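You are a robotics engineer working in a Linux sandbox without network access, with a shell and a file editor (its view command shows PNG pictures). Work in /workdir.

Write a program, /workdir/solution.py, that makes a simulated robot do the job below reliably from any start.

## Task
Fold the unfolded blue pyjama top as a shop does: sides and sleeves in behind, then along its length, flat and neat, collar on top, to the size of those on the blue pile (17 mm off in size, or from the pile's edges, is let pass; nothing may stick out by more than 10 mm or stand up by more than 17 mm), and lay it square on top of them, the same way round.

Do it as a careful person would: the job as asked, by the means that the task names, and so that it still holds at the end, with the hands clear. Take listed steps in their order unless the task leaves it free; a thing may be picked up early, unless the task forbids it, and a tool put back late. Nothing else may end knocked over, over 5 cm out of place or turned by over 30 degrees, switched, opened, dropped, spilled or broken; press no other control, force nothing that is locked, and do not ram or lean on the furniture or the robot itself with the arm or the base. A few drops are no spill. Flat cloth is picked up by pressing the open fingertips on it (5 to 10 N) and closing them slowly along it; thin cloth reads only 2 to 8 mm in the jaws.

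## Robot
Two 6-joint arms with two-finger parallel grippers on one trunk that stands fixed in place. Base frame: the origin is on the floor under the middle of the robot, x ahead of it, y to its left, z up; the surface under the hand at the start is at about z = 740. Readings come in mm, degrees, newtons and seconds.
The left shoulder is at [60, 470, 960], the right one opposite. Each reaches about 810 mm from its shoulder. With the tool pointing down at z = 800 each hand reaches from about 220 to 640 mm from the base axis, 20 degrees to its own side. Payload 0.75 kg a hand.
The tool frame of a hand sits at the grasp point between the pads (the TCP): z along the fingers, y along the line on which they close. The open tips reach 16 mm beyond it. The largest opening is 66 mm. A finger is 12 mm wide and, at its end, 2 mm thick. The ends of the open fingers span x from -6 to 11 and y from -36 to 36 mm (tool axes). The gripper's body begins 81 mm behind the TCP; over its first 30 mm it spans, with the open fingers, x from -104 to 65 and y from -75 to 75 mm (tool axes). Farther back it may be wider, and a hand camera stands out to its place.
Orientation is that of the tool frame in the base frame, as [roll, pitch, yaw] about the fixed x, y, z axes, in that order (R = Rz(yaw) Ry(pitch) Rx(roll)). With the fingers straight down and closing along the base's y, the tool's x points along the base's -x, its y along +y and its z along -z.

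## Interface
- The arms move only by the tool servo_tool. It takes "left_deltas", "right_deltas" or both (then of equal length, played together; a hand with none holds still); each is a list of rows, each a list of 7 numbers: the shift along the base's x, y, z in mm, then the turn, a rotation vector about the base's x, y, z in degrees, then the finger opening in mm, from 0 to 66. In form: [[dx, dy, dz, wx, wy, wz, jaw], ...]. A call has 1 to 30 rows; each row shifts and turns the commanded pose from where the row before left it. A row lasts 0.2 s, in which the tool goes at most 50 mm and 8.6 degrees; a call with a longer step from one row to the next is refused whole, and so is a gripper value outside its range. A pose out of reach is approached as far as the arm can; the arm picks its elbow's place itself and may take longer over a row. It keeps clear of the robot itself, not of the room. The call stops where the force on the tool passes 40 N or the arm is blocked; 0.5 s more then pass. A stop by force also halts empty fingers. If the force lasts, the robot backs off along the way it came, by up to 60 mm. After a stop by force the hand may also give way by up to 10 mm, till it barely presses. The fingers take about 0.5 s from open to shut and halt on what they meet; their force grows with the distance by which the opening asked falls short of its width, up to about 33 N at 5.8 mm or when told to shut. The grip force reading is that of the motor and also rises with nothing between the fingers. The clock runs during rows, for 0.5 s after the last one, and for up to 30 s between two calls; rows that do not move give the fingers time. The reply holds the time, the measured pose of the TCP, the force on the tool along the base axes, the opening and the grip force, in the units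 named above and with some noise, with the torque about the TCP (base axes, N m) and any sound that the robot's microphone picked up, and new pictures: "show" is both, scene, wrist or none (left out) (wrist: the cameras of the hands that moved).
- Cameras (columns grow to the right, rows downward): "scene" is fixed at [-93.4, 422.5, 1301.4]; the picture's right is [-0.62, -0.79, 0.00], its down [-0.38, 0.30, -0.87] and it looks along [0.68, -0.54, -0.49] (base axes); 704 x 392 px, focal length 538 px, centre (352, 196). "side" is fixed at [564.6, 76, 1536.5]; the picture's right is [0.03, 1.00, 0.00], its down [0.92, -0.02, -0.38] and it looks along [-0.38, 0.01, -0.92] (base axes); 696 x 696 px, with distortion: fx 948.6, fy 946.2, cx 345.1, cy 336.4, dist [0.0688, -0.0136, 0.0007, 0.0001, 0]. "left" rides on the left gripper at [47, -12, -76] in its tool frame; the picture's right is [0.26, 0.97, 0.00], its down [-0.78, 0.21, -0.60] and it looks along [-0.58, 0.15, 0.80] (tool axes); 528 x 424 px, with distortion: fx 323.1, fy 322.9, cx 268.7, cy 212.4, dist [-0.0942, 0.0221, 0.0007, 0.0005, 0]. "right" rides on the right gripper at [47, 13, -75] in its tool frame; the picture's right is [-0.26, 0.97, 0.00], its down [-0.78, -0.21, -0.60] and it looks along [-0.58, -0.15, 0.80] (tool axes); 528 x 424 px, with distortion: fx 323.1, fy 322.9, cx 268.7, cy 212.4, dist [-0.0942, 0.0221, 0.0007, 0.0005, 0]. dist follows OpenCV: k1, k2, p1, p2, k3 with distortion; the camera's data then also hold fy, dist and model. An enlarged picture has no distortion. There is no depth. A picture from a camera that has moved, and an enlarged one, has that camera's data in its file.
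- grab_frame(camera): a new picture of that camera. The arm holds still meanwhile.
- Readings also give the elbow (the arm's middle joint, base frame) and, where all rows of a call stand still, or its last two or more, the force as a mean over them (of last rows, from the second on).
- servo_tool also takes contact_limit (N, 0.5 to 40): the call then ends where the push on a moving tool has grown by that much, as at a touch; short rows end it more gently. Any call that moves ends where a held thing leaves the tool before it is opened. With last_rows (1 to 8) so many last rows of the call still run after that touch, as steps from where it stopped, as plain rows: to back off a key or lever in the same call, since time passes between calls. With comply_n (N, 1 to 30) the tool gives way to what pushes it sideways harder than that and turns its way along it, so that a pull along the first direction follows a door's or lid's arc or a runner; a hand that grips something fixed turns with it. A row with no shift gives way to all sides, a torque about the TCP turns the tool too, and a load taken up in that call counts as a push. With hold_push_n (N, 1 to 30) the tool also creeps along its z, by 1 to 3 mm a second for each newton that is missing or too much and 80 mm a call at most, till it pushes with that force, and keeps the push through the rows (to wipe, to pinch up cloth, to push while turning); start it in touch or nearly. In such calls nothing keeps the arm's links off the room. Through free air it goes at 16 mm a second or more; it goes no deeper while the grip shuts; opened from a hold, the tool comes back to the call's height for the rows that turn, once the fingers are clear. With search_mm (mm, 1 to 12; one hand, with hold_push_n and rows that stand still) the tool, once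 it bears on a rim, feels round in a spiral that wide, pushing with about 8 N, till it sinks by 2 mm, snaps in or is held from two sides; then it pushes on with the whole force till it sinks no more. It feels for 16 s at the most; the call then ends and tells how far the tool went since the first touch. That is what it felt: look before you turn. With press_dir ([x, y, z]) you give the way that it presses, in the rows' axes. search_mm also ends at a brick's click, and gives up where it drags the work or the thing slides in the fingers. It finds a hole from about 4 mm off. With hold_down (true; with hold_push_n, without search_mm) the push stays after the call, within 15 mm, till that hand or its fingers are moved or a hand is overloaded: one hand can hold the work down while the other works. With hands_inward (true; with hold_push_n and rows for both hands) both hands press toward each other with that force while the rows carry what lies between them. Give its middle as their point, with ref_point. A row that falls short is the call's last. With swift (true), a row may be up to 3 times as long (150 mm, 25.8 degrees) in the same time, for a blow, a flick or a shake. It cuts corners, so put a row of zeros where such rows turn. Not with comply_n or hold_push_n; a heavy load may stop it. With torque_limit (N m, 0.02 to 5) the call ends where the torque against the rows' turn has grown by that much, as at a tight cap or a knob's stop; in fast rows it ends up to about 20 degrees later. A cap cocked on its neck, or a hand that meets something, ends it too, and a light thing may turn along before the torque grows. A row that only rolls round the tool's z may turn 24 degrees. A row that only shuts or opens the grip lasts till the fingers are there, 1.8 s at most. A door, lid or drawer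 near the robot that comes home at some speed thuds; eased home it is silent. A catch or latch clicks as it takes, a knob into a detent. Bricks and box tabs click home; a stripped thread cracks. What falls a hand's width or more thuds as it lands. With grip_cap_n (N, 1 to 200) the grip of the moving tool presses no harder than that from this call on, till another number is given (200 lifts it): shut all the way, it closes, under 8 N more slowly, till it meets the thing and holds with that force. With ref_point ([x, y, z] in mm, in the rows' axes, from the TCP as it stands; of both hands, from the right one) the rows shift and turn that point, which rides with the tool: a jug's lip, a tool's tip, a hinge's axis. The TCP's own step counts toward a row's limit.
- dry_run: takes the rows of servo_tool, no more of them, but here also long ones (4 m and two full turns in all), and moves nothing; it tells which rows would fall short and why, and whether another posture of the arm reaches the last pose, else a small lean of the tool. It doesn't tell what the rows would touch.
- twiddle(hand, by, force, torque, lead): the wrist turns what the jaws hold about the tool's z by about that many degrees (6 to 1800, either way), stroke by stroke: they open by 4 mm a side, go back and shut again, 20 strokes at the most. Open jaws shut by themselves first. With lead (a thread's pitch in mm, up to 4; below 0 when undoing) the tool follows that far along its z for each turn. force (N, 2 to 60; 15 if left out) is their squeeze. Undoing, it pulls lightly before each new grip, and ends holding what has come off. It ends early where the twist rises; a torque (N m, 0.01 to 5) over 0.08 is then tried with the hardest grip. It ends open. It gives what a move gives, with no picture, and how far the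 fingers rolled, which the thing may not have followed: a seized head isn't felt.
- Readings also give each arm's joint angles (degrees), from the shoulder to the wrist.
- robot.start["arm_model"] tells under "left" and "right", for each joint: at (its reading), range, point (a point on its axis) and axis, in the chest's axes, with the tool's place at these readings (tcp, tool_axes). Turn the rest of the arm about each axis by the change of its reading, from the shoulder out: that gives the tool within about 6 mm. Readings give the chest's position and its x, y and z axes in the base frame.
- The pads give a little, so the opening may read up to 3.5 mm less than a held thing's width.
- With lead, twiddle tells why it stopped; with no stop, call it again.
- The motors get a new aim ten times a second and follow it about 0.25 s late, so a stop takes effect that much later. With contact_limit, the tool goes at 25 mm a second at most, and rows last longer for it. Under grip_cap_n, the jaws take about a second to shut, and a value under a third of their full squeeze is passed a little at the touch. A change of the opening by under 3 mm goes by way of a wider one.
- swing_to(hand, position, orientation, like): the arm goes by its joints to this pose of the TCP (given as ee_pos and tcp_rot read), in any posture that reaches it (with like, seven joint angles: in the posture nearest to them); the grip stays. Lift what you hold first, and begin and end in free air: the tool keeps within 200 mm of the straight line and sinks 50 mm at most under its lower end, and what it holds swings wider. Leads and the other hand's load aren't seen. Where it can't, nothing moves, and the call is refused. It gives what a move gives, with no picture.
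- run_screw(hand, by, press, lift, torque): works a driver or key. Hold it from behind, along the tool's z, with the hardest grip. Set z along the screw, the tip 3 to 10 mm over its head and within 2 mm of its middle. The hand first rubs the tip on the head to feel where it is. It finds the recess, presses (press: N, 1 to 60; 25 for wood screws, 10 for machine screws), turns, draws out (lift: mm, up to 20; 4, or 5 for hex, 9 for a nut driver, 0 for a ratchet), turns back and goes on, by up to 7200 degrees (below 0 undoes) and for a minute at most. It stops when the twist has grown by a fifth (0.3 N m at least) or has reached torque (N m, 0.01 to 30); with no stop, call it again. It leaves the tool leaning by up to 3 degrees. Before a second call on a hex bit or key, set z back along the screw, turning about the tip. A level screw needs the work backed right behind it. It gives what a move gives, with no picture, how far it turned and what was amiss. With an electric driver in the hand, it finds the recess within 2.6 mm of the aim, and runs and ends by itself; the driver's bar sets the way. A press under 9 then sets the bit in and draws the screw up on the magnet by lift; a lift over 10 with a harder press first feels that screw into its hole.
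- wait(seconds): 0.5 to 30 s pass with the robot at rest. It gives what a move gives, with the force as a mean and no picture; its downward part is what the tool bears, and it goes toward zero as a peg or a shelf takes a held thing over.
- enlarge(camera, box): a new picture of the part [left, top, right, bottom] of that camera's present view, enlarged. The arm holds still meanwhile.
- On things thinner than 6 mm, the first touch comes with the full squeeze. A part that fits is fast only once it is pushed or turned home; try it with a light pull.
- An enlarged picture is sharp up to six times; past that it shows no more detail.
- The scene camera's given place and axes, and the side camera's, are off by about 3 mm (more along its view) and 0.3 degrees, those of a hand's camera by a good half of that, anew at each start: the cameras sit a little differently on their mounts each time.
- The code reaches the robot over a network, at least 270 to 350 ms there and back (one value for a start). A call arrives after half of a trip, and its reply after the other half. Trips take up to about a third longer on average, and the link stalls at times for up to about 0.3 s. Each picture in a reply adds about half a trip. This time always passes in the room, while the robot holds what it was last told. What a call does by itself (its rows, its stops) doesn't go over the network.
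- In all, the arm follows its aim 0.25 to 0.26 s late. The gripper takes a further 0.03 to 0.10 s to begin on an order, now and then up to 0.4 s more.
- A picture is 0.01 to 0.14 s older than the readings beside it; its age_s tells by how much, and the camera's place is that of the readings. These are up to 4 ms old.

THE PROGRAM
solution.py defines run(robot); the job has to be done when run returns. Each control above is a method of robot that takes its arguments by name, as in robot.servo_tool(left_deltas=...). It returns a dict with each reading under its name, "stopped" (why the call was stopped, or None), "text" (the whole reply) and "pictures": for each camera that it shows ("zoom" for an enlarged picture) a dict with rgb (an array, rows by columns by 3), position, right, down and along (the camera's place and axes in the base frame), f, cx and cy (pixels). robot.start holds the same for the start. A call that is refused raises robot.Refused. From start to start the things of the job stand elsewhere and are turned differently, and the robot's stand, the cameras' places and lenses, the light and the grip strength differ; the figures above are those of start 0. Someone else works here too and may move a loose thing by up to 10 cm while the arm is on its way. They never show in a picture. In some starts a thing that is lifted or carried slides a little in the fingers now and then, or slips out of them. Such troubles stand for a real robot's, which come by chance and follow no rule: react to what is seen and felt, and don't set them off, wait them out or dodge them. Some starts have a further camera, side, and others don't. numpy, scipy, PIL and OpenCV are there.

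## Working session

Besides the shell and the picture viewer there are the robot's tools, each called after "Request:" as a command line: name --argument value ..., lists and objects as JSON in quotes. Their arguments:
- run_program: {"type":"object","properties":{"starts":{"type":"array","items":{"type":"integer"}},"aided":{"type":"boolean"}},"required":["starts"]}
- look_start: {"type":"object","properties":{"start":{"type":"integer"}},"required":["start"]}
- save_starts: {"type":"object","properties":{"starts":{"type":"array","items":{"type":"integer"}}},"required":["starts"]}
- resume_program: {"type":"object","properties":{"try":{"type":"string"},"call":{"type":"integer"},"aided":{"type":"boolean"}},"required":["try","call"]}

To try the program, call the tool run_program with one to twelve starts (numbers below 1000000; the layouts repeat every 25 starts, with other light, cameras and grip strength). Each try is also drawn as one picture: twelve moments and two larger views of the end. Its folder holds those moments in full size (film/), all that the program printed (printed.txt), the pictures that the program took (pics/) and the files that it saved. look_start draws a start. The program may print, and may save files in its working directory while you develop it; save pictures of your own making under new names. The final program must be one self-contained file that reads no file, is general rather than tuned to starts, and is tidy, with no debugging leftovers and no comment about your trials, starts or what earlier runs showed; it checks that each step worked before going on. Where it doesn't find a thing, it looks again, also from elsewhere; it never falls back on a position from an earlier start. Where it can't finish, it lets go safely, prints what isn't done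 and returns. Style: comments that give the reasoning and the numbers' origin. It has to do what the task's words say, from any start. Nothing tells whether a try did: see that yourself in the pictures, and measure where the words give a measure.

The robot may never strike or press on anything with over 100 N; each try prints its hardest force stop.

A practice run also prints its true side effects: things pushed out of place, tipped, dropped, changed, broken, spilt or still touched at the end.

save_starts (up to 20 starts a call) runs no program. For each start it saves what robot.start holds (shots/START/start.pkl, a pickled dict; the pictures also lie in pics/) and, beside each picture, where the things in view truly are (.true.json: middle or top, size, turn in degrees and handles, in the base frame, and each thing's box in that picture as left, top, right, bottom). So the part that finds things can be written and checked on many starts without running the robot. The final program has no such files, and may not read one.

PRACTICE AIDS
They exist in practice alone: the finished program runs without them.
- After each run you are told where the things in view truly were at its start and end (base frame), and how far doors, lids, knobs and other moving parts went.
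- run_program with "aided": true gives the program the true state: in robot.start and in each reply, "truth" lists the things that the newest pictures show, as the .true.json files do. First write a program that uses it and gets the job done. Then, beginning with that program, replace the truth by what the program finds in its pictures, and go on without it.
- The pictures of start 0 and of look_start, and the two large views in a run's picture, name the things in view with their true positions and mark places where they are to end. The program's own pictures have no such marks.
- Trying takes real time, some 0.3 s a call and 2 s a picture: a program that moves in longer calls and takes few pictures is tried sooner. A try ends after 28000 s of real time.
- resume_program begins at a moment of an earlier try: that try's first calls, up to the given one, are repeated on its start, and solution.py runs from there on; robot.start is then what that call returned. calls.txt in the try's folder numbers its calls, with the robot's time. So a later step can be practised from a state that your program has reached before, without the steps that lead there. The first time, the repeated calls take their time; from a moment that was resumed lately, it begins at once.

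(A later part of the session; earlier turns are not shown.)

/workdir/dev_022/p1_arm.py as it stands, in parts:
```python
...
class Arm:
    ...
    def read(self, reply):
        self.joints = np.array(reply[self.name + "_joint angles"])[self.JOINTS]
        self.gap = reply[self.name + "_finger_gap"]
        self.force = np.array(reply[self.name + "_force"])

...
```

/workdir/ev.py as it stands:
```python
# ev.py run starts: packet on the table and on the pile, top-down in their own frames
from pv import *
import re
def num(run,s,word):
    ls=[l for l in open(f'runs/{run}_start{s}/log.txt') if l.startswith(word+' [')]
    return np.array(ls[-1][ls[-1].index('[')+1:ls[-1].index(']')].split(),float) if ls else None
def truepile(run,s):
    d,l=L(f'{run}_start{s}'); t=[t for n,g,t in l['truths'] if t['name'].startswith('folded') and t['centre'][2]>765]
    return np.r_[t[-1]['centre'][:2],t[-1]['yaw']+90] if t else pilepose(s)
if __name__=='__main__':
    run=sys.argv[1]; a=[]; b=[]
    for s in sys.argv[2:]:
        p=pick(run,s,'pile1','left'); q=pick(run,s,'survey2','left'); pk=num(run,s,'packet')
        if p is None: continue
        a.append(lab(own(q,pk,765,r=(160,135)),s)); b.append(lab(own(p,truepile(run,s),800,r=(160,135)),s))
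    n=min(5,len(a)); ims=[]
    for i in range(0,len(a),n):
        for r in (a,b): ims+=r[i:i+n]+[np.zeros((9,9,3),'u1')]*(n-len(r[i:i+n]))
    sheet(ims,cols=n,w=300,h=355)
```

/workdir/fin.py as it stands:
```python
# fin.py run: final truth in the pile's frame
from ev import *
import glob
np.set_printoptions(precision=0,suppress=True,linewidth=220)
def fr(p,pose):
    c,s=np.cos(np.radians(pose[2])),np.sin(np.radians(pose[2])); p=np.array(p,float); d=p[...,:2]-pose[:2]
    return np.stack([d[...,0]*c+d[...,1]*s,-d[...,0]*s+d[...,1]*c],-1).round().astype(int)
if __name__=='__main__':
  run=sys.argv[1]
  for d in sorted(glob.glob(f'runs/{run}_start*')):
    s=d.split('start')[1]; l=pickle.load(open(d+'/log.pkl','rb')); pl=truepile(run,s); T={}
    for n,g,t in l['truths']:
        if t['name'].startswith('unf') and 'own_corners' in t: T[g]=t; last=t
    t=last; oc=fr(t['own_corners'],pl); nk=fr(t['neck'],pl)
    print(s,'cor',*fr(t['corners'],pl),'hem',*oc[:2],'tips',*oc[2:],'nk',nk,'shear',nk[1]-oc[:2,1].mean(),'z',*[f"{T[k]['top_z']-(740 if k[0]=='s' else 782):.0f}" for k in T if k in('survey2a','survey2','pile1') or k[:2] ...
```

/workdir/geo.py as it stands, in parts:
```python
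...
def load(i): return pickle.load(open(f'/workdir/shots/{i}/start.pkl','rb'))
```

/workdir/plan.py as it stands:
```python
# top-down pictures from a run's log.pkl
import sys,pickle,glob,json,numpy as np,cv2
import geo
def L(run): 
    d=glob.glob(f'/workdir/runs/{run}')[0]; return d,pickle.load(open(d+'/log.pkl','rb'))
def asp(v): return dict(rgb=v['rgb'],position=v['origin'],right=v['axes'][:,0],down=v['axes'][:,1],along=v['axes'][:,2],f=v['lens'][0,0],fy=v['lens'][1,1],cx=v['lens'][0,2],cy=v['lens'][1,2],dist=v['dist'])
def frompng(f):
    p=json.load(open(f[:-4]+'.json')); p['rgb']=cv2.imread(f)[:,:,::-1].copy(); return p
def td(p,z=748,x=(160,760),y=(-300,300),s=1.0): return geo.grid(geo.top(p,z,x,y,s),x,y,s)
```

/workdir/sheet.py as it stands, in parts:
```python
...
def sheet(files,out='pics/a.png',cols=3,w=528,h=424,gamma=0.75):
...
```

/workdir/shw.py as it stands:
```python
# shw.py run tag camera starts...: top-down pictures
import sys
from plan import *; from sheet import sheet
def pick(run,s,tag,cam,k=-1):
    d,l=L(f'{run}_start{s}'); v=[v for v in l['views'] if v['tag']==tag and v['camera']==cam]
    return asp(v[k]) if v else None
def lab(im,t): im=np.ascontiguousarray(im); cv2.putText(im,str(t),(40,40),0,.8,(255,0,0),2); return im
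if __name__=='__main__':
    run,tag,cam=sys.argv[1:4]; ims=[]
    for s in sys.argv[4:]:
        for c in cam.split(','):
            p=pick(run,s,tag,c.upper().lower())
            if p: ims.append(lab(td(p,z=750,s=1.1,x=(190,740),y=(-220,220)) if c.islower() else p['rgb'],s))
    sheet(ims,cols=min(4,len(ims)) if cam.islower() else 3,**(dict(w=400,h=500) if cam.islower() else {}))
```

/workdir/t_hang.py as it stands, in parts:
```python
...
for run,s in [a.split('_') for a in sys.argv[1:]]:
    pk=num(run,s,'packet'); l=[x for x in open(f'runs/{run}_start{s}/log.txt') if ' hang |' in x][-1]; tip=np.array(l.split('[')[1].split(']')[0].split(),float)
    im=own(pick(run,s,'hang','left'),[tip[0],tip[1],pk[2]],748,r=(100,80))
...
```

View /workdir/pics/a1.png

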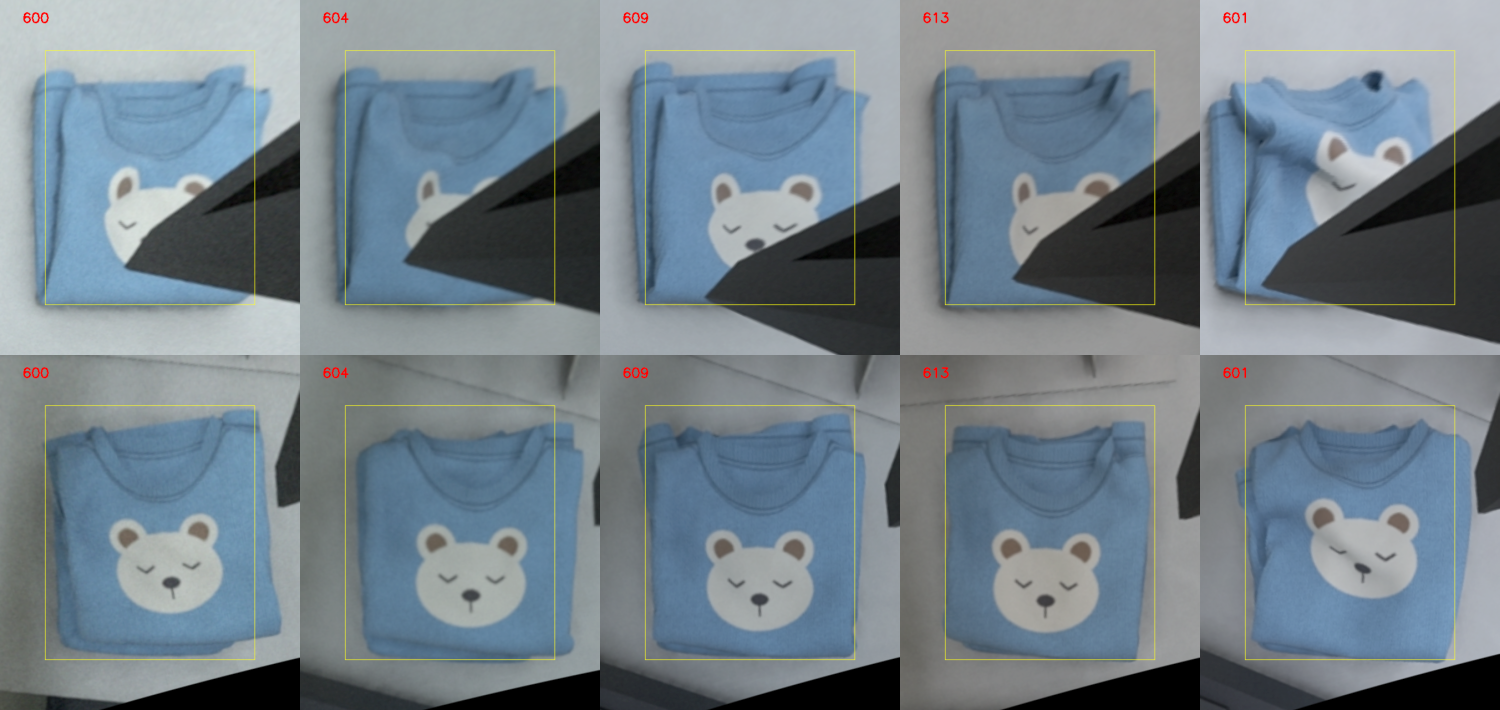

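View /workdir/pics/a2.png

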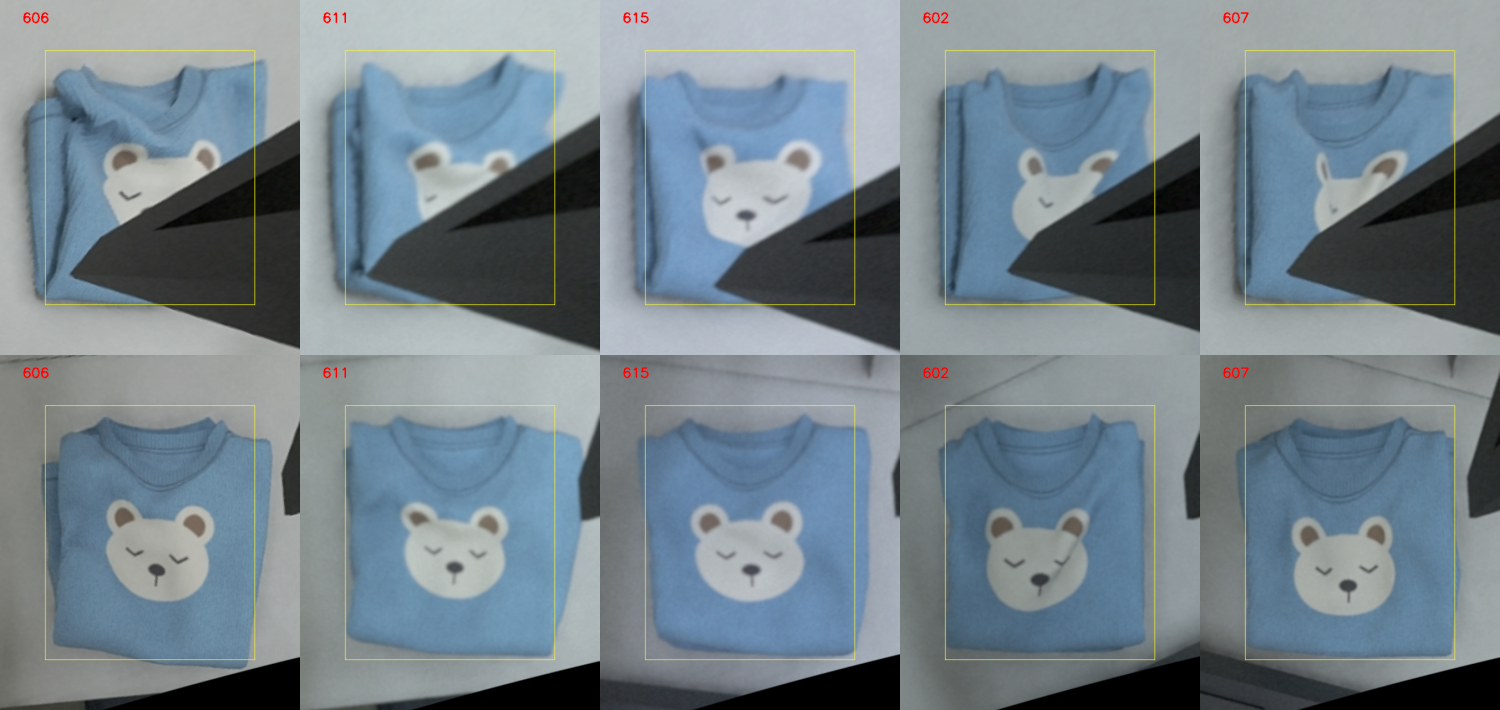

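```bash
cd /workdir && cat > t_fl.py <<'E'
from fin import *
import sys
for run in sys.argv[1:]:
  for d in sorted(glob.glob(f'runs/{run}_start*')):
    s=d.split('start')[1]; l=pickle.load(open(d+'/log.pkl','rb')); hem=num(run,s,'hem')
    if hem is None: continue
    S=[(n,g,t) for n,g,t in l['truths'] if t['name'].startswith('unf') and 'own_corners' in t]
    a=[t for n,g,t in S if g=='raise']; b=[t for n,g,t in S if g=='survey2']
    if not b: continue
    a=a[-1]; o=''
    for t in (b[0],b[-1]):
        oc=fr(t['own_corners'],hem); c=fr(t['corners'],hem)
        o+=f" | hem {oc[:2].mean(0)} nk {fr(t['neck'],hem)} u {c[:,0].min()}..{c[:,0].max()} v {c[:,1].min()}..{c[:,1].max()} z {t['top_z']-740:.0f}"
    txt=open(d+'/log.txt').read(); col=re.findall(r'collar \[(.*?)\]',txt)
    print(run,s,'hem0',fr(a['own_corners'],hem)[:2].mean(0),o,'col',re.sub(' +',' ',col[0]) if col else '')
E
python3 t_fl.py 022 023
```

```text
022 575 hem0 [-9. -4.]  | hem [-12.  -2.] nk [ 26 -16] u -191..21 v -100..87 z 36 | hem [-12.  -2.] nk [ 26 -16] u -191..21 v -100..87 z 36 col 25.7 -2.6 0.2 89.8
022 576 hem0 [-8. -2.]  | hem [-11.  -2.] nk [ 29 -17] u -188..25 v -102..88 z 42 | hem [-11.  -2.] nk [ 29 -17] u -188..25 v -102..88 z 42 col 23.6 2. 1.2 93.2
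022 577 hem0 [-16.  -2.]  | hem [-20.  -1.] nk [ 28 -17] u -190..25 v -103..74 z 38 | hem [-20.  -1.] nk [ 28 -17] u -190..25 v -103..74 z 38 col 25.2 -2. -3. 92.1
022 578 hem0 [-8.  0.]  | hem [-10.   0.] nk [ 20 -14] u -189..14 v -95..90 z 37 | hem [-10.   0.] nk [ 20 -14] u -189..14 v -95..90 z 37 col 19.2 2.9 -2.7 98.2
022 579 hem0 [-4.  0.]  | hem [-7.  2.] nk [ 27 -10] u -188..18 v -91..87 z 39 | hem [-7.  2.] nk [ 27 -10] u -188..18 v -91..87 z 39 col 24.3 -4.9 -1.8 91.3
022 580 hem0 [-19.   6.]  | hem [-22.   8.] nk [20  0] u -195..16 v -86..96 z 39 | hem [-22.   8.] nk [20  0] u -195..16 v -86..96 z 39 col 25.2 4.7 -3.8 92.1
022 582 hem0 [-13.   1.]  | hem [-15.   2.] nk [20 -6] u -191..15 v -100..85 z 50 | hem [-15.   2.] nk [20 -6] u -191..15 v -100..85 z 50 col 24.6 0.3 4.8 95. 
022 583 hem0 [-9. -4.]  | hem [-10.   0.] nk [ 50 -24] u -179..44 v -103..71 z 42 | hem [-10.   0.] nk [ 50 -24] u -179..44 v -103..71 z 42 col  38.3 -10.5 -0.7 84.7
022 585 hem0 [-8. -4.]  | hem [-10.  -7.] nk [ 26 -17] u -186..23 v -104..90 z 37 | hem [-10.  -7.] nk [ 26 -17] u -186..23 v -104..90 z 37 col 13.4 3. -4.7 91.3
022 589 hem0 [-2.  1.]  | hem [-4.  4.] nk [ 31 -16] u -187..29 v -88..88 z 40 | hem [-4.  4.] nk [ 31 -16] u -187..29 v -88..88 z 40 col 18.8 -3.2 -1. 91.3
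022 594 hem0 [-8.  0.]  | hem [-10.  -1.] nk [ 32 -14] u -187..27 v -96..94 z 38 | hem [-10.  -1.] nk [ 32 -14] u -187..27 v -96..94 z 38 col 24.9 -0.1 -3.4 92.6
022 599 hem0 [-9. -2.]  | hem [-12.   2.] nk [ 31 -14] u -182..27 v -101..83 z 41 | hem [-12.   2.] nk [ 31 -14] u -182..27 v -101..83 z 41 col 20.8 -7.8 -1.7 91. 
023 600 hem0 [-8. -4.]  | hem [ 4. -2.] nk [ -9 -16] u -201..12 v -98..92 z 37 | hem [ 4. -2.] nk [ -9 -16] u -201..12 v -98..92 z 37 col  9.2 8.1 0.9 95.3
023 601 hem0 [-10.  -6.]  | hem [-10.  -2.] nk [ 14 -12] u -186..17 v -114..88 z 53 | hem [-7. -9.] nk [ 21 -24] u -179..20 v -105..83 z 50 col  9.8 6. 7.9 93.5
023 602 hem0 [-15.  -1.]  | hem [-16.   2.] nk [-8 -5] u -216..0 v -104..86 z 44 | hem [-8. -2.] nk [  2 -11] u -204..6 v -103..85 z 44 col -0.5 5.9 5.5 87.9
023 604 hem0 [-2.  0.]  | hem [14.  4.] nk [ 1 -7] u -194..27 v -96..96 z 39 | hem [14.  4.] nk [ 1 -7] u -194..27 v -96..96 z 39 col 12.9 7.4 -0.9 91.8
023 606 hem0 [-8.  7.]  | hem [-8. 12.] nk [20  1] u -190..25 v -109..89 z 45 | hem [-8. 12.] nk [20  1] u -190..25 v -109..89 z 45 col 18.3 -0.7 5.4 97.8
023 607 hem0 [-12.   2.]  | hem [-12.   4.] nk [-12  -4] u -213..2 v -104..90 z 43 | hem [-6.  2.] nk [-4 -3] u -205..7 v -106..88 z 43 col -2. 2.3 1.5 92.3
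023 609 hem0 [-7. -9.]  | hem [24.  2.] nk [  6 -20] u -193..44 v -111..92 z 35 | hem [24.  2.] nk [  6 -20] u -193..44 v -111..92 z 35 col 28.8 9.8 0.6 92.4
023 611 hem0 [-16.   0.]  | hem [-16.   2.] nk [  5 -14] u -193..4 v -109..74 z 43 | hem [-16.   2.] nk [  5 -14] u -193..4 v -109..74 z 43 col  9.9 -7. 0.9 96.5
023 612 hem0 [-5. -6.]  | hem [-6. -4.] nk [-10 -19] u -205..7 v -106..82 z 45 | hem [-6. -4.] nk [-10 -19] u -205..7 v -106..82 z 45 col -2.4 3.6 2.7 90.6
023 613 hem0 [-4. -4.]  | hem [17. -1.] nk [  0 -13] u -194..28 v -94..91 z 41 | hem [17. -1.] nk [  0 -13] u -194..28 v -94..91 z 41 col 19.4 4.3 -2.6 90.8
023 615 hem0 [-11.   0.]  | hem [-10.   2.] nk [6 2] u -196..9 v -105..86 z 45 | hem [-6.  2.] nk [14  2] u -190..18 v -106..92 z 44 col  7.3 -1.2 5.4 98.1
```

```bash
cd /workdir && python3 st.py 022 | cut -c1-170; python3 fin.py 022; cat dev_022/var.py
```

```text
575 g 2.5,1.7 3.6,4.2 10.1 10.1 | st [-2 104 94 92 78 80 87] | pk 231x187 nk 39,-12 top 776 | pl [3 3 -2 228 183] top 822 0816 1815 pile 0
576 g 2.3,2.3 3.3,3.6 11.2 11.2 | st [0 90 84 90 84 83 89] | pk 229x187 nk 40,-13 top 782 | pl [1 8 0 228 185] top 826 0820 1818 pile 0
577 g 2.6,2.0 3.6,4.0 8.6 8.2 | st [-1 95 84 87 73 80 91] | pk 227x181 nk 49,-15 top 778 | pl [3 8 -3 228 180] top 823 0821 1821 pile 8
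578 g 2.5,2.6 4.3,3.8 8.7 8.5 | st [0 84 84 87 94 87 86] | pk 226x196 nk 30,-13 top 777 | pl [-3 -1 -3 225 201] top 826 0817 1817 pile 0
579 g 2.4,2.7 3.5,4.1 7.8 7.3 | st [0 85 83 89 81 82 89] | pk 224x181 nk 34,-11 top 779 | pl [-2 7 0 229 182] top 827 0819 1818 pile 0
580 g 2.0,2.6 3.6,3.3 8.6 7.6 | st [0 87 85 92 76 80 90] | pk 231x183 nk 42,-6 top 779 | pl [0 1 -2 231 186] top 821 0814 1814 pile 0
582 g 2.5,2.3 3.8,3.8 8.2 8.0 | st [-1 89 82 87 85 83 88] | pk 226x187 nk 36,-7 top 790 | pl [4 1 3 228 184] top 832 0827 1824 pile 0
583 g 2.3,2.6 3.8,3.1 9.4 8.8 | st [-1 86 83 94 76 82 91] | pk 239x179 nk 61,-23 top 782 | pl [3 5 -1 232 177] top 831 0822 1819 pile 2
585 g 2.3,2.3 4.0,3.8 11.8 11.3 | st [-2 89 84 91 77 83 93] | pk 225x190 nk 36,-8 top 777 | pl [0 2 -1 226 191] top 827 0817 1817 pile 0
589 g 2.2,2.4 3.4,3.8 8.4 7.7 | st [-1 91 85 91 78 82 86] | pk 229x186 nk 37,-18 top 780 | pl [1 0 -1 230 182] top 824 0815 1814 pile 0
594 g 2.6,2.5 3.4,3.4 8.2 8.2 | st [0 86 84 89 82 82 91] | pk 233x189 nk 42,-11 top 778 | pl [4 2 0 231 190] top 829 0825 1824 pile 0
599 g 2.1,2.3 4.2,3.9 9.1 8.6 | st [0 90 84 94 78 79 93] | pk 230x190 nk 42,-16 top 781 | pl [0 -1 -4 228 196] top 828 0820 1821 pile 0
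575 cor [-112  -86] [ 94 -95] [97 88] [-105   90] hem [65 81] [ 62 -74] tips [30 46] [53 37] nk [106  -8] shear -11.5 z 39 36 40 34 33 33
576 cor [-108  -83] [100 -86] [95 98] [-94  98] hem [63 90] [ 71 -63] tips [15 50] [35 93] nk [107   2] shear -11.5 z 42 42 44 38 36 36
577 cor [ 90 -96] [100  83] [-94  96] [-117  -67] hem [59 78] [ 56 -68] tips [36 47] [36  4] nk [102  -6] shear -11.0 z 39 38 41 39 39 39
578 cor [-117  -89] [  89 -100] [94 89] [-100   98] hem [72 79] [ 66 -82] tips [25 12] [ 46 -25] nk [97 -6] shear -4.5 z 39 37 44 35 35 35
579 cor [-96 -82] [105 -74] [ 96 107] [-98  84] hem [69 88] [ 78 -61] tips [36 55] [37 97] nk [111   9] shear -4.5 z 44 39 45 37 36 36
580 cor [-122  -78] [ 91 -80] [ 77 103] [-116   97] hem [51 78] [ 49 -67] tips [14 56] [41 86] nk [90  5] shear -0.5 z 40 39 39 32 32 32
582 cor [-110  -93] [101 -84] [ 73 107] [-107   83] hem [53 89] [ 68 -67] tips [13 50] [ 12 106] nk [102  12] shear 1.0 z 52 50 50 45 42 42
583 cor [117 -89] [100  94] [-94  83] [-102  -81] hem [55 82] [ 65 -69] tips [47 50] [ 33 104] nk [113  -4] shear -10.5 z 42 42 49 40 37 37
585 cor [-108  -88] [101 -92] [97 97] [-98  96] hem [69 85] [ 67 -72] tips [  45 -101] [ 31 103] nk [105   3] shear -3.5 z 43 37 45 35 35 35
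589 cor [-102  -84] [106 -82] [100  92] [-97  91] hem [72 87] [ 78 -64] tips [25 52] [33 92] nk [113  -3] shear -14.5 z 42 40 42 33 32 32
594 cor [101 -91] [99 80] [-99  96] [-112  -88] hem [62 87] [ 65 -74] tips [28 52] [67  5] nk [108   3] shear -3.5 z 39 38 47 43 42 42
599 cor [  95 -106] [106  88] [-84 100] [-113  -75] hem [67 74] [ 54 -78] tips [41 25] [ 40 101] nk [107  -8] shear -6.0 z 42 41 46 38 39 39

def mark(t): SPY.tag=t
def say(*a): SPY.say(*a)
def fake_pile(p):
    t=max([t for t in SPY.start['truth'] if t['name'].startswith('folded')],key=lambda t:t['centre'][2]); return np.array([*t['centre'][:2],t['yaw']+90,0.])
def side_view(rig,pose,z,tag,n):
    mark(tag)
    for yaw in (80,105)[:n]:
        rig.move({rig.right:[(np.r_[pose[:2],z]-max(300,pose[1]-90)*heading(yaw),tool(yaw,40,yaw),66.)]},show='wrist',rest=1)
A=dict(END_LEAN=30,END_Z=58); B=dict(FOLD_DU=-29)
VAR={576:A,579:dict(A,**B),582:A,585:dict(A,**B),577:B,580:B,583:B,599:B}
def main(robot):
    globals().update(VAR.get(robot.num,{})); do_job(Rig(robot))
```

```bash
cd /workdir && grep -n -A48 'def fold_lengthwise' dev_022/p5_task.py | cut -c1-210; grep -n 'OVERLAP\|LAY_SHIFT\|LAY_H' dev_022/p5_task.py | head
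```

```text
364:def fold_lengthwise(rig, strip, pile):
365-    """Lift the shoulders, draw the hem within reach, and lay the upper half over the lower. Gives the hem's pose."""
366-    strip, holds = take_shoulders(rig, strip, pile)
367-    arms, (start, middle, _) = rig.arms, np.mean(list(holds.values()), axis=0)
368-    span = holds[rig.left][1] - middle
369-
370-    def at(arm, pose, along, height, pitch, twist, across=0.0, jaw=0.0):
371-        tip = place_points([along, arm.side * span + across, rig.eyes.table + height], pose)
372-        return tip, arm.within_reach(tip, shoulder_axes(arm, pose[2], pitch, twist), pose[2] - arm.side * 90), jaw
373-
374-    mark("raise")   #dev
375-    views = rig.move({arm: [(place_points(holds[arm], strip) + 35 * UP, arm.aim[1], 0.0),
376-                            at(arm, strip, start - 43, 120, 12, 25, middle), at(arm, strip, start - 95, 150, 12, 25, middle)]
377-                      for arm in arms}, pace=35, show="both", rest=1) + rig.grab("side")
378-    guess = [*place_points([-171, 0.3 * (strip[3] - strip[6])], strip), strip[2], *(strip[3:5] + strip[6:8]) / 2]
379-    hem, _, matched = rig.eyes.fit(views, lower_outline, guess, [6, 8, 2.0, 3, 3], gates=(25, 20, 12, 8, 5, 4),
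380-                                   use=np.arange(6) != 2)
381-    say("hem", hem, np.array(guess), len(matched))   #dev
382-    end = -(451 + start) + OVERLAP
383-    lay = np.r_[place_points([0, LAY_SHIFT * np.sign(pile[1])], hem), hem[2]]
384-    mark("flip")   #dev
385-    rig.move({arm: [at(arm, lay, -217, 212, 8, 8), at(arm, lay, -80, 175, 4, -8),
386-                    at(arm, lay, end - 3, LAY_Z + 20, 0, LAY_TWIST)] for arm in arms}, pace=150, gain=0.7)
387-    mark("lay")   #dev
388-    rig.move({arm: [at(arm, lay, end, LAY_Z, 0, LAY_TWIST)] for arm in arms}, pace=15, rest=1, gain=0)
389-    mark("open2")   #dev
390-    out = 15 * np.sin(np.radians(-LAY_TWIST))
391-    rig.move({arm: [at(arm, lay, end + 14, LAY_Z, 3, LAY_TWIST, arm.side * out, 30.0)] for arm in arms}, pace=6, rest=1, gain=0)
392-    mark("sweep")   #dev
393-    rig.move({arm: [at(arm, lay, end + 14 + SWEEP[0] * share, SWEEP[2], 3 + 10 * share, LAY_TWIST, arm.side * (out - SWEEP[1] * share), 30.0)
394-                    for share in (0.2, 1.0)] for arm in arms}, pace=10, gain=0)
395-    mark("up2")   #dev
396-    rig.move({arm: [(arm.aim[0] + 70 * UP, arm.aim[1], 30.0), lookout(arm, 420, 130, 940)] for arm in arms}, pace=30)
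397-    return hem
398-
399-
400-def find_packet(rig, guess, pile):
401-    packet, views = locate(rig, packet_outline, [*guess[:3], 228, 185], [25, 10, 4, 20, 15], pile_outline(pile), "the folded top")
402-    say("packet", packet)   #dev
403-    return packet, views
404-
405-
406-def straighten(rig, hem, pile):
407-    """Set the collar over the middle of the hem and draw the upper half smooth, by sliding the shoulders
408-    where they lie on the table beyond the hem."""
409-    side = np.sign(pile[1])
410-    mark("survey2a")   #dev
411-    packet, views = find_packet(rig, [*place_points([-80, 0], hem), hem[2]], pile)
412-    collar = rig.eyes.fit(views, collar_outline, [*place_points([packet[3] / 2 - 17, 0], packet), packet[2], 90],
331:OVERLAP = 8.0
335:LAY_SHIFT = -9.0
382:    end = -(451 + start) + OVERLAP
383:    lay = np.r_[place_points([0, LAY_SHIFT * np.sign(pile[1])], hem), hem[2]]
```

```bash
cd /workdir && for r in 022_start575 023_start607 023_start600; do grep -E ' (raise|flip|lay|open2|sweep) \||^hem' runs/$r/log.txt | sed -E 's/F=\[[^]]*\]//g' | cut -c1-190; done
```

```text
#37 84.7s rt615 fold_lengthwise raise | l [217.8  63.5 895.5] e=[1.7 1.6 5.8]  gap=3.4 | r [212.5 -88.3 898.2] e=[ 0.3 -0.6  8.6]  gap=3.9
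hem [543.4 -20.8  -2.1  89.6  89. ] [542.9 -16.   -1.5  90.7  87.1] 274
#39 88.4s rt669 fold_lengthwise flip | l [501.4  47.6 796.6] e=[-3.2  1.1 -1. ]  gap=3.4 | r [ 498.6 -100.6  798.6] e=[-0.5  2.4  1. ]  gap=3.6
#40 89.8s rt688 fold_lengthwise lay | l [508.3  47.  778.3] e=[0.6 0.6 0.7]  gap=3.4 | r [ 504.3 -100.3  779.6] e=[2.1 2.8 1.9]  gap=3.6
#41 91.5s rt710 fold_lengthwise open2 | l [521.3  52.5 773.6] e=[-0.6  0.3 -4.1]  gap=30.2 | r [ 514.6 -110.7  773.1] e=[-1.3 -0.7 -4.5]  gap=29.7
#42 93.3s rt727 fold_lengthwise sweep | l [562.3  50.5 777.1] e=[-1.5 -0.2  2.4]  gap=30.2 | r [ 554.3 -111.6  773. ] e=[-3.6 -0.1 -1.6]  gap=29.7
#37 85.3s rt566 turn_over raise | l [217.1  49.7 893.3] e=[ 2.1 -2.   3.4]  gap=3.2 | r [ 212.3 -100.2  895.1] e=[-1.3  0.3  5.2]  gap=3.5
hem [546.2 -33.8  -1.9  90.7  90.6] [543.6 -26.9  -0.5  89.7  86.1] -170.0 243
#39 89.0s rt603 turn_over flip | l [504.   36.2 797.7] e=[-2.8 -0.4 -0.2]  gap=3.2 | r [ 503.1 -115.9  799.2] e=[ 1.3 -0.5  1.3]  gap=3.5
#40 90.4s rt616 turn_over lay | l [510.5  35.1 778.8] e=[ 0.7 -1.5  0.9]  gap=3.2 | r [ 505.9 -114.9  777.8] e=[ 1.1  0.6 -0.1]  gap=3.5
#41 92.2s rt631 turn_over open2 | l [524.   42.5 778.1] e=[0.  0.2 0.2]  gap=30.2 | r [ 517.4 -123.4  774.6] e=[-1.2 -1.1 -3.3]  gap=30.6
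#42 94.1s rt646 turn_over sweep | l [564.7  40.4 772.5] e=[-1.3 -0.6 -2.4]  gap=30.2 | r [ 560.3 -122.9  775.9] e=[-0.3  0.7  0.9]  gap=30.6
#37 87.9s rt515 turn_over raise | l [215.9  54.1 897.2] e=[-0.4 -1.1  8.7]  gap=3.2 | r [214.  -94.8 894.8] e=[-1.1  0.6  6.3]  gap=2.9
hem [545.  -23.2  -0.6  90.9  91.7] [542.3 -21.1  -0.5  90.4  87.8] -173.0 297
#39 91.8s rt567 turn_over flip | l [503.4  47.9 794.3] e=[-1.   2.4 -2.2]  gap=3.2 | r [ 498.6 -105.9  796.4] e=[-4.1 -0.9 -0.1]  gap=2.8
#40 93.3s rt587 turn_over lay | l [508.   44.9 774.8] e=[ 0.7 -0.6 -1.7]  gap=3.1 | r [ 506.7 -105.1  776.8] e=[ 0.9 -0.   0.3]  gap=2.8
#41 95.0s rt604 turn_over open2 | l [521.3  50.6 775.6] e=[-0.1 -1.  -0.9]  gap=30.2 | r [ 521.8 -111.   776.7] e=[2.1 0.4 0.2]  gap=29.8
#42 96.9s rt616 turn_over sweep | l [562.7  50.  773.3] e=[-0.7 -1.3 -0.2]  gap=30.2 | r [ 563.9 -112.2  774.1] e=[ 2.2 -0.3  0.6]  gap=29.8
```

```bash
cd /workdir && ls runs/023_start609 runs/023_start609/film | head -40; cat mos.py; cat pv.py | head -40
```

```text
runs/023_start609:
calls.txt
film
film.png
log.pkl
log.txt
pics
printed.txt
solution.py

runs/023_start609/film:
00_0s.png
01_15s.png
02_24s.png
03_38s.png
04_48s.png
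05_65s.png
06_77s.png
07_93s.png
08_105s.png
09_124s.png
10_139s.png
11_162s.png
# mos.py: top-down mosaic from all views of a tag (cloth wins over black)
from shw import *
def mosaic(run,s,tag,x=(190,740),y=(-170,170),z=752,sc=1.,cams=('side','left','right'),k=-1):
    d,l=L(f'{run}_start{s}'); vs=[v for v in l['views'] if v['tag']==tag]
    if not vs: return None
    out=None
    for c in cams:
        w=[v for v in vs if v['camera']==c]
        if not w: continue
        im=td(asp(w[k]),z=z,s=sc,x=x,y=y); ok=cv2.erode((cv2.GaussianBlur(im,(0,0),2).max(2)>62).astype('u1'),np.ones((5,5),'u1'))>0
        if out is None: out,have=im.copy(),ok
        else: out[ok&~have]=im[ok&~have]; have|=ok
    return out
if __name__=='__main__':
    run,tag=sys.argv[1:3]; ims=[]
    for s in sys.argv[3:]:
        m=mosaic(run,s,tag,cams=('left','right','side'))
        if m is not None: ims.append(lab(m,s))
    sheet(ims,cols=min(6,len(ims)),w=300,h=485)
from shw import *
from tmpl import truth
def own(p,pose,z,r=(150,130),s=.5):
    U,V=np.meshgrid(np.arange(r[0],-r[0],-s),np.arange(r[1],-r[1],-s),indexing='ij')
    c,sn=np.cos(np.radians(pose[2])),np.sin(np.radians(pose[2]))
    P=np.stack([pose[0]+U*c-V*sn,pose[1]+U*sn+V*c,np.full_like(U,z)],-1)
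    uv,d=geo.proj(p,P); im=cv2.remap(p['rgb'],uv[...,0].astype('f4'),uv[...,1].astype('f4'),cv2.INTER_LINEAR)
    cv2.rectangle(im,(int((r[1]-94.5)/s),int((r[0]-114.5)/s)),(int((r[1]+94.5)/s),int((r[0]+114.5)/s)),(255,255,0),1)
    return im
def pilepose(s):
    t=truth(int(s)%25)[1][0]; return np.r_[t['centre'][:2],t['yaw']+90]
if __name__=='__main__':
    ims=[]
    for k in (0,1):
      for s in (107,110,124):
        ims.append(lab(own(pick('009',s,'pile0','left',k),pilepose(s),776),s))
    sheet(ims,cols=3,w=440,h=508)
```

View /workdir/runs/023_start609/film.png

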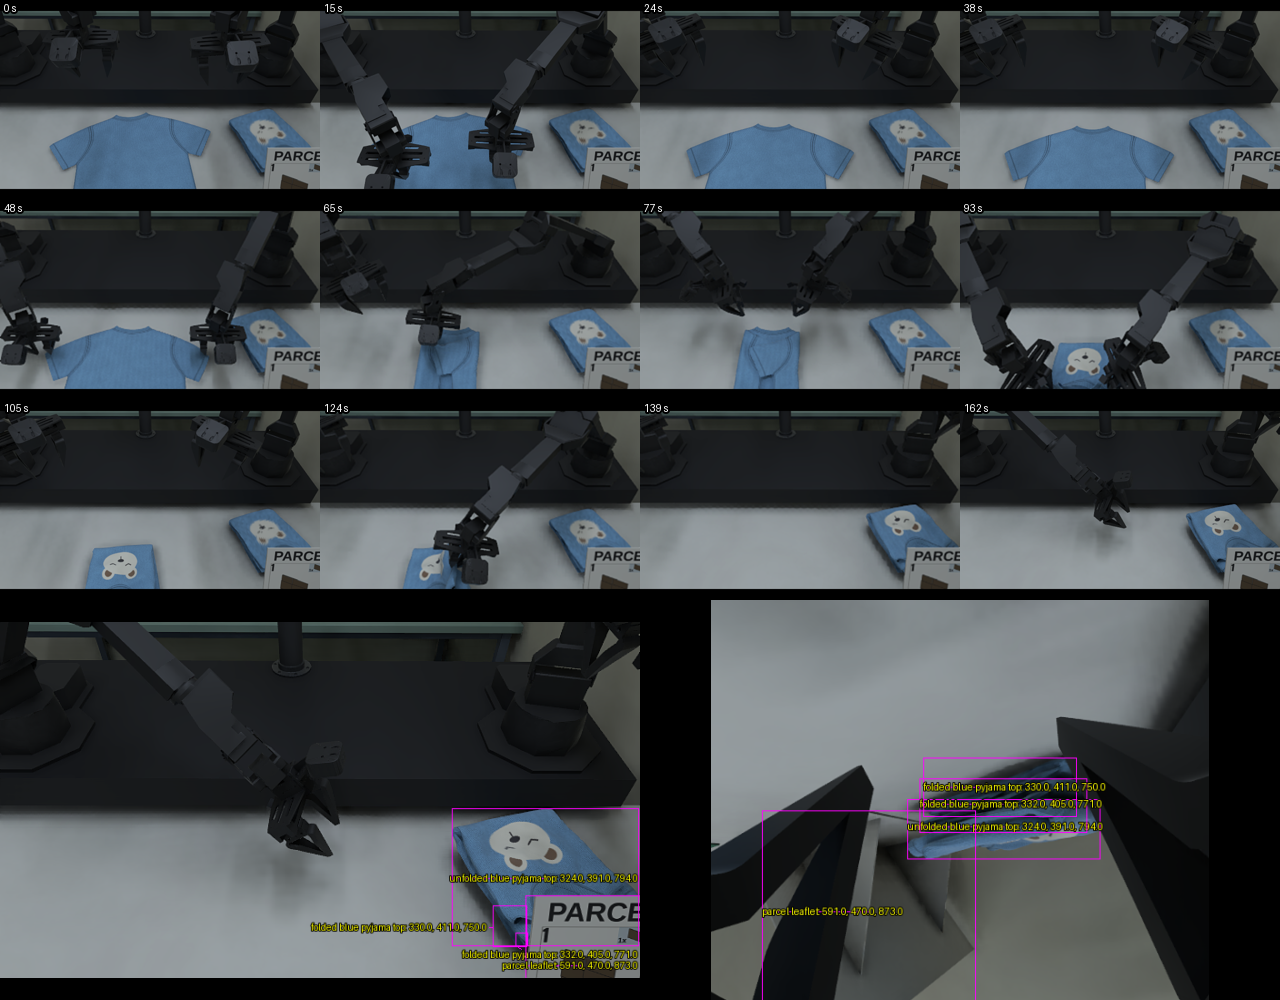

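```bash
cd /workdir && cat geo.py | head -30; python3 - <<'E'
from shw import *
d,l=L('023_start609')
vs=[v for v in l['views'] if v['tag']=='raise']
ims=[v['rgb'] for v in vs]
print([(v['camera'],v['rgb'].shape) for v in vs])
import numpy as np,cv2
H=max(i.shape[0] for i in ims)
o=np.hstack([np.pad(i,((0,H-i.shape[0]),(0,0),(0,0))) for i in ims])
o=(255*(o/255.)**.6).astype('u1')
cv2.imwrite('pics/a.png',cv2.resize(o[...,::-1],None,fx=.75,fy=.75))
E
```

```text
import numpy as np, cv2, pickle
def proj(p,P):
    P=np.asarray(P,float); d=P-np.asarray(p['position'])
    z=d@np.asarray(p['along']); x=d@np.asarray(p['right'])/z; y=d@np.asarray(p['down'])/z
    if 'dist' in p:
        k1,k2,p1,p2,k3=p['dist']; r=x*x+y*y; g=1+k1*r+k2*r*r+k3*r**3
        x,y=x*g+2*p1*x*y+p2*(r+2*x*x), y*g+p1*(r+2*y*y)+2*p2*x*y
    return np.stack([p['f']*x+p['cx'],p.get('fy',p['f'])*y+p['cy']],-1),z
def top(p,z=742,x=(100,900),y=(-600,700),s=1.0):
    X,Y=np.meshgrid(np.arange(x[1],x[0],-s),np.arange(y[1],y[0],-s),indexing='ij')
    uv,d=proj(p,np.stack([X,Y,np.full_like(X,z)],-1)); uv[d<1]=-1
    return cv2.remap(p['rgb'],uv[...,0].astype('f4'),uv[...,1].astype('f4'),cv2.INTER_LINEAR)
def grid(im,x=(100,900),y=(-600,700),s=1.0):
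    im=im.copy()
    for gx in range(100,1000,100):
        r=int((x[1]-gx)/s); cv2.line(im,(0,r),(im.shape[1],r),(255,255,0),1); cv2.putText(im,str(gx),(2,r-2),0,.45,(255,255,0),1)
    for gy in range(-600,800,100):
        c=int((y[1]-gy)/s); cv2.line(im,(c,0),(c,im.shape[0]),(255,255,0),1); cv2.putText(im,str(gy),(c+2,12),0,.45,(255,255,0),1)
    return im
def load(i): return pickle.load(open(f'/workdir/shots/{i}/start.pkl','rb'))
[('scene', (392, 704, 3)), ('right', (424, 528, 3)), ('left', (424, 528, 3)), ('side', (696, 696, 3))]
```

View /workdir/pics/a.png

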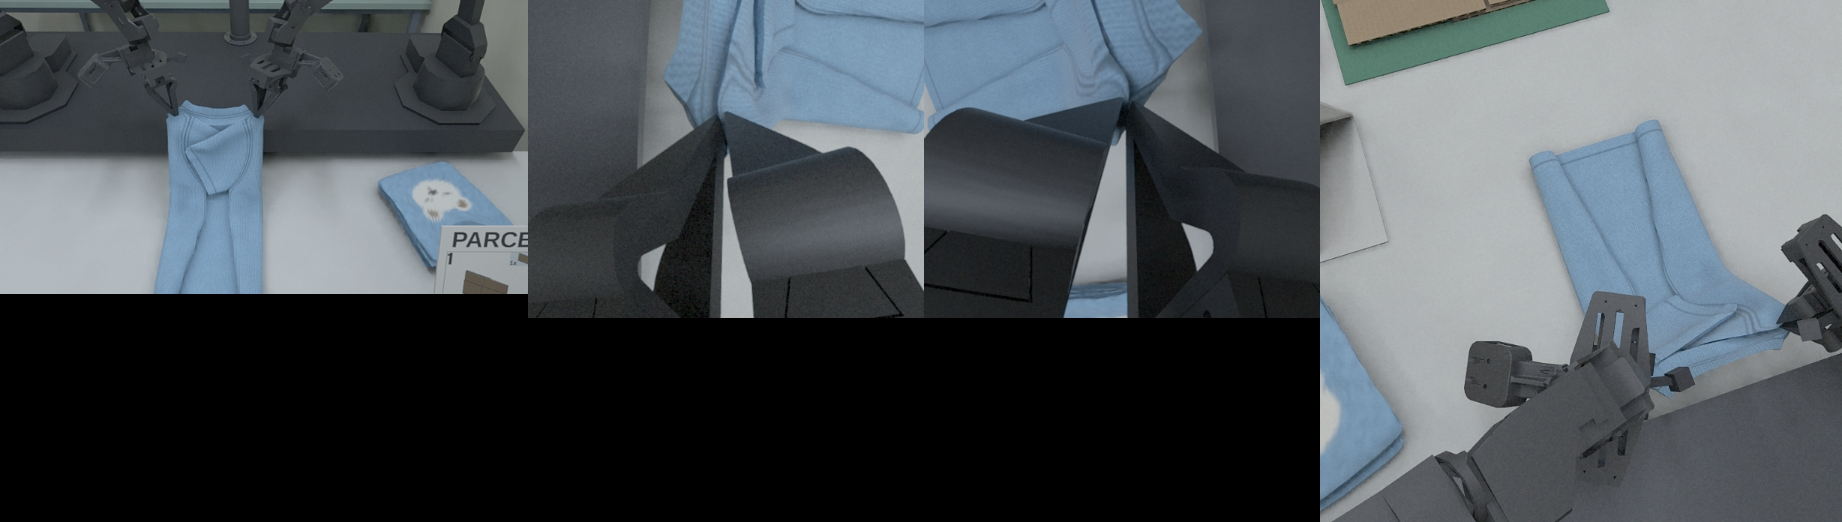

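```bash
cd /workdir && python3 - <<'E'
from shw import *
d,l=L('023_start609')
vs={v['camera']:v for v in l['views'] if v['tag']=='raise'}
def ray(v,u,w):
    f=cv2.undistortPoints(np.array([[[u,w]]],float),v['lens'],v['dist'])[0,0]; return v['origin'],v['axes']@np.r_[f,1]
A=[];b=[]
for c,u,w in (('left',(1217-924)/.75,100/.75),('right',(639-528)/.75,100/.75),('scene',320/.75,128/.75),('side',(1700-1320)/.75,402/.75)):
    o,r=ray(vs[c],u,w); n=np.array([r[2],-r[0]]); n/=np.linalg.norm(n); A.append(n); b.append(n@o[[0,2]]); print(c,o.round(),r.round(2))
x=np.linalg.lstsq(np.array(A),np.array(b),rcond=None)[0]; print(x,np.array(A)@x-b)
E
```

```text
left [189.  37. 998.] [-0.08  0.16 -1.09]
right [184. -79. 998.] [-0.08 -0.15 -1.09]
scene [ 800.   64. 1372.] [-0.76  0.15 -0.65]
side [ 106.  142. 1567.] [ 0.1  -0.21 -1.01]
[174.82515669 841.9791017 ] [ 1.8523493  -1.38094643 -0.10862956 -0.40085593]
```

```bash
cd /workdir && python3 - <<'E'
from shw import *
d,l=L('023_start617')
vs=[v for v in l['views'] if v['n']>=37 and v['camera']=='scene']
print([(v['n'],v['tag']) for v in vs])
ims=[lab((255*(v['rgb']/255.)**.7).astype('u1'),str(v['n'])) for v in vs][:6]
sheet(ims,cols=3,w=600,h=334)
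E
grep -E '^#(3[7-9]|4[0-6]) |^hem|^strip' runs/023_start617/log.txt | sed -E 's/F=\[[^]]*\]//g' | cut -c1-170
```

```text
[(37, 'raise'), (44, 'clear'), (50, 'slide'), (56, 'clear'), (62, 'slide'), (64, 'slide')]
strip [709.6 -34.8  -1.6  94.6  84.9  90.4  74.   82.8  90. ]
#37 84.3s rt512 turn_over raise | l [212.4  53.9 897. ] e=[ 0.2 -0.4  7. ]  gap=3.0 | r [207.1 -95.6 894.3] e=[-1.   0.3  4.3]  gap=3.7
#39 87.0s rt538 fake_slip raise | l [211.3  54.5 888.4] e=[-0.9  0.1 -1.6]  gap=20.0
#40 88.7s rt554 fake_slip raise | l [212.2  53.3 921.3] e=[-0.1 -1.1  1.3]  gap=0.0
#41 90.3s rt571 clear_hands clear | r [205.9 -96.7 807.2] e=[-1.1  0.  10.3]  gap=3.7
#42 92.0s rt584 clear_hands clear | l [213.2  52.9 922.8] e=[ 1.  -0.4  1.5]  gap=40.0 | r [212.5 -94.7 808.4] e=[ 5.5  2.  11.4]  gap=37.9
#43 93.6s rt596 clear_hands clear | l [212.7  52.3 923.6] e=[ 0.5 -1.   2.3]  gap=40.0 | r [204.2 -95.  906.4] e=[-2.8  1.7  9.4]  gap=39.7
#44 97.8s rt624 survey clear | l [ 330.2  190.3 1016.7] e=[ 0.2  0.3 -3.3]  gap=66.0 | r [ 332.2 -191.1 1024. ] e=[ 2.2 -1.1  4. ]  gap=65.8
hem [527.2 -22.5  11.1  89.8  91.5] [527.9 -23.6  -1.6  84.3  83.9] -182.0 362
#46 102.0s rt651 slide reach | l [456.8  27.4 809.4] e=[ 0.4  0.7 -0.6]  gap=0.0 | r [481.2 -94.6 813. ] e=[0.9 0.3 3.1]  gap=0.0
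strip [781.4 -21.3   2.9  79.6  91.   97.4  93.1  92.7  86.3]
strip [781.5 -22.4   2.5  80.3  90.9  95.8  92.3  92.9  88. ]
```

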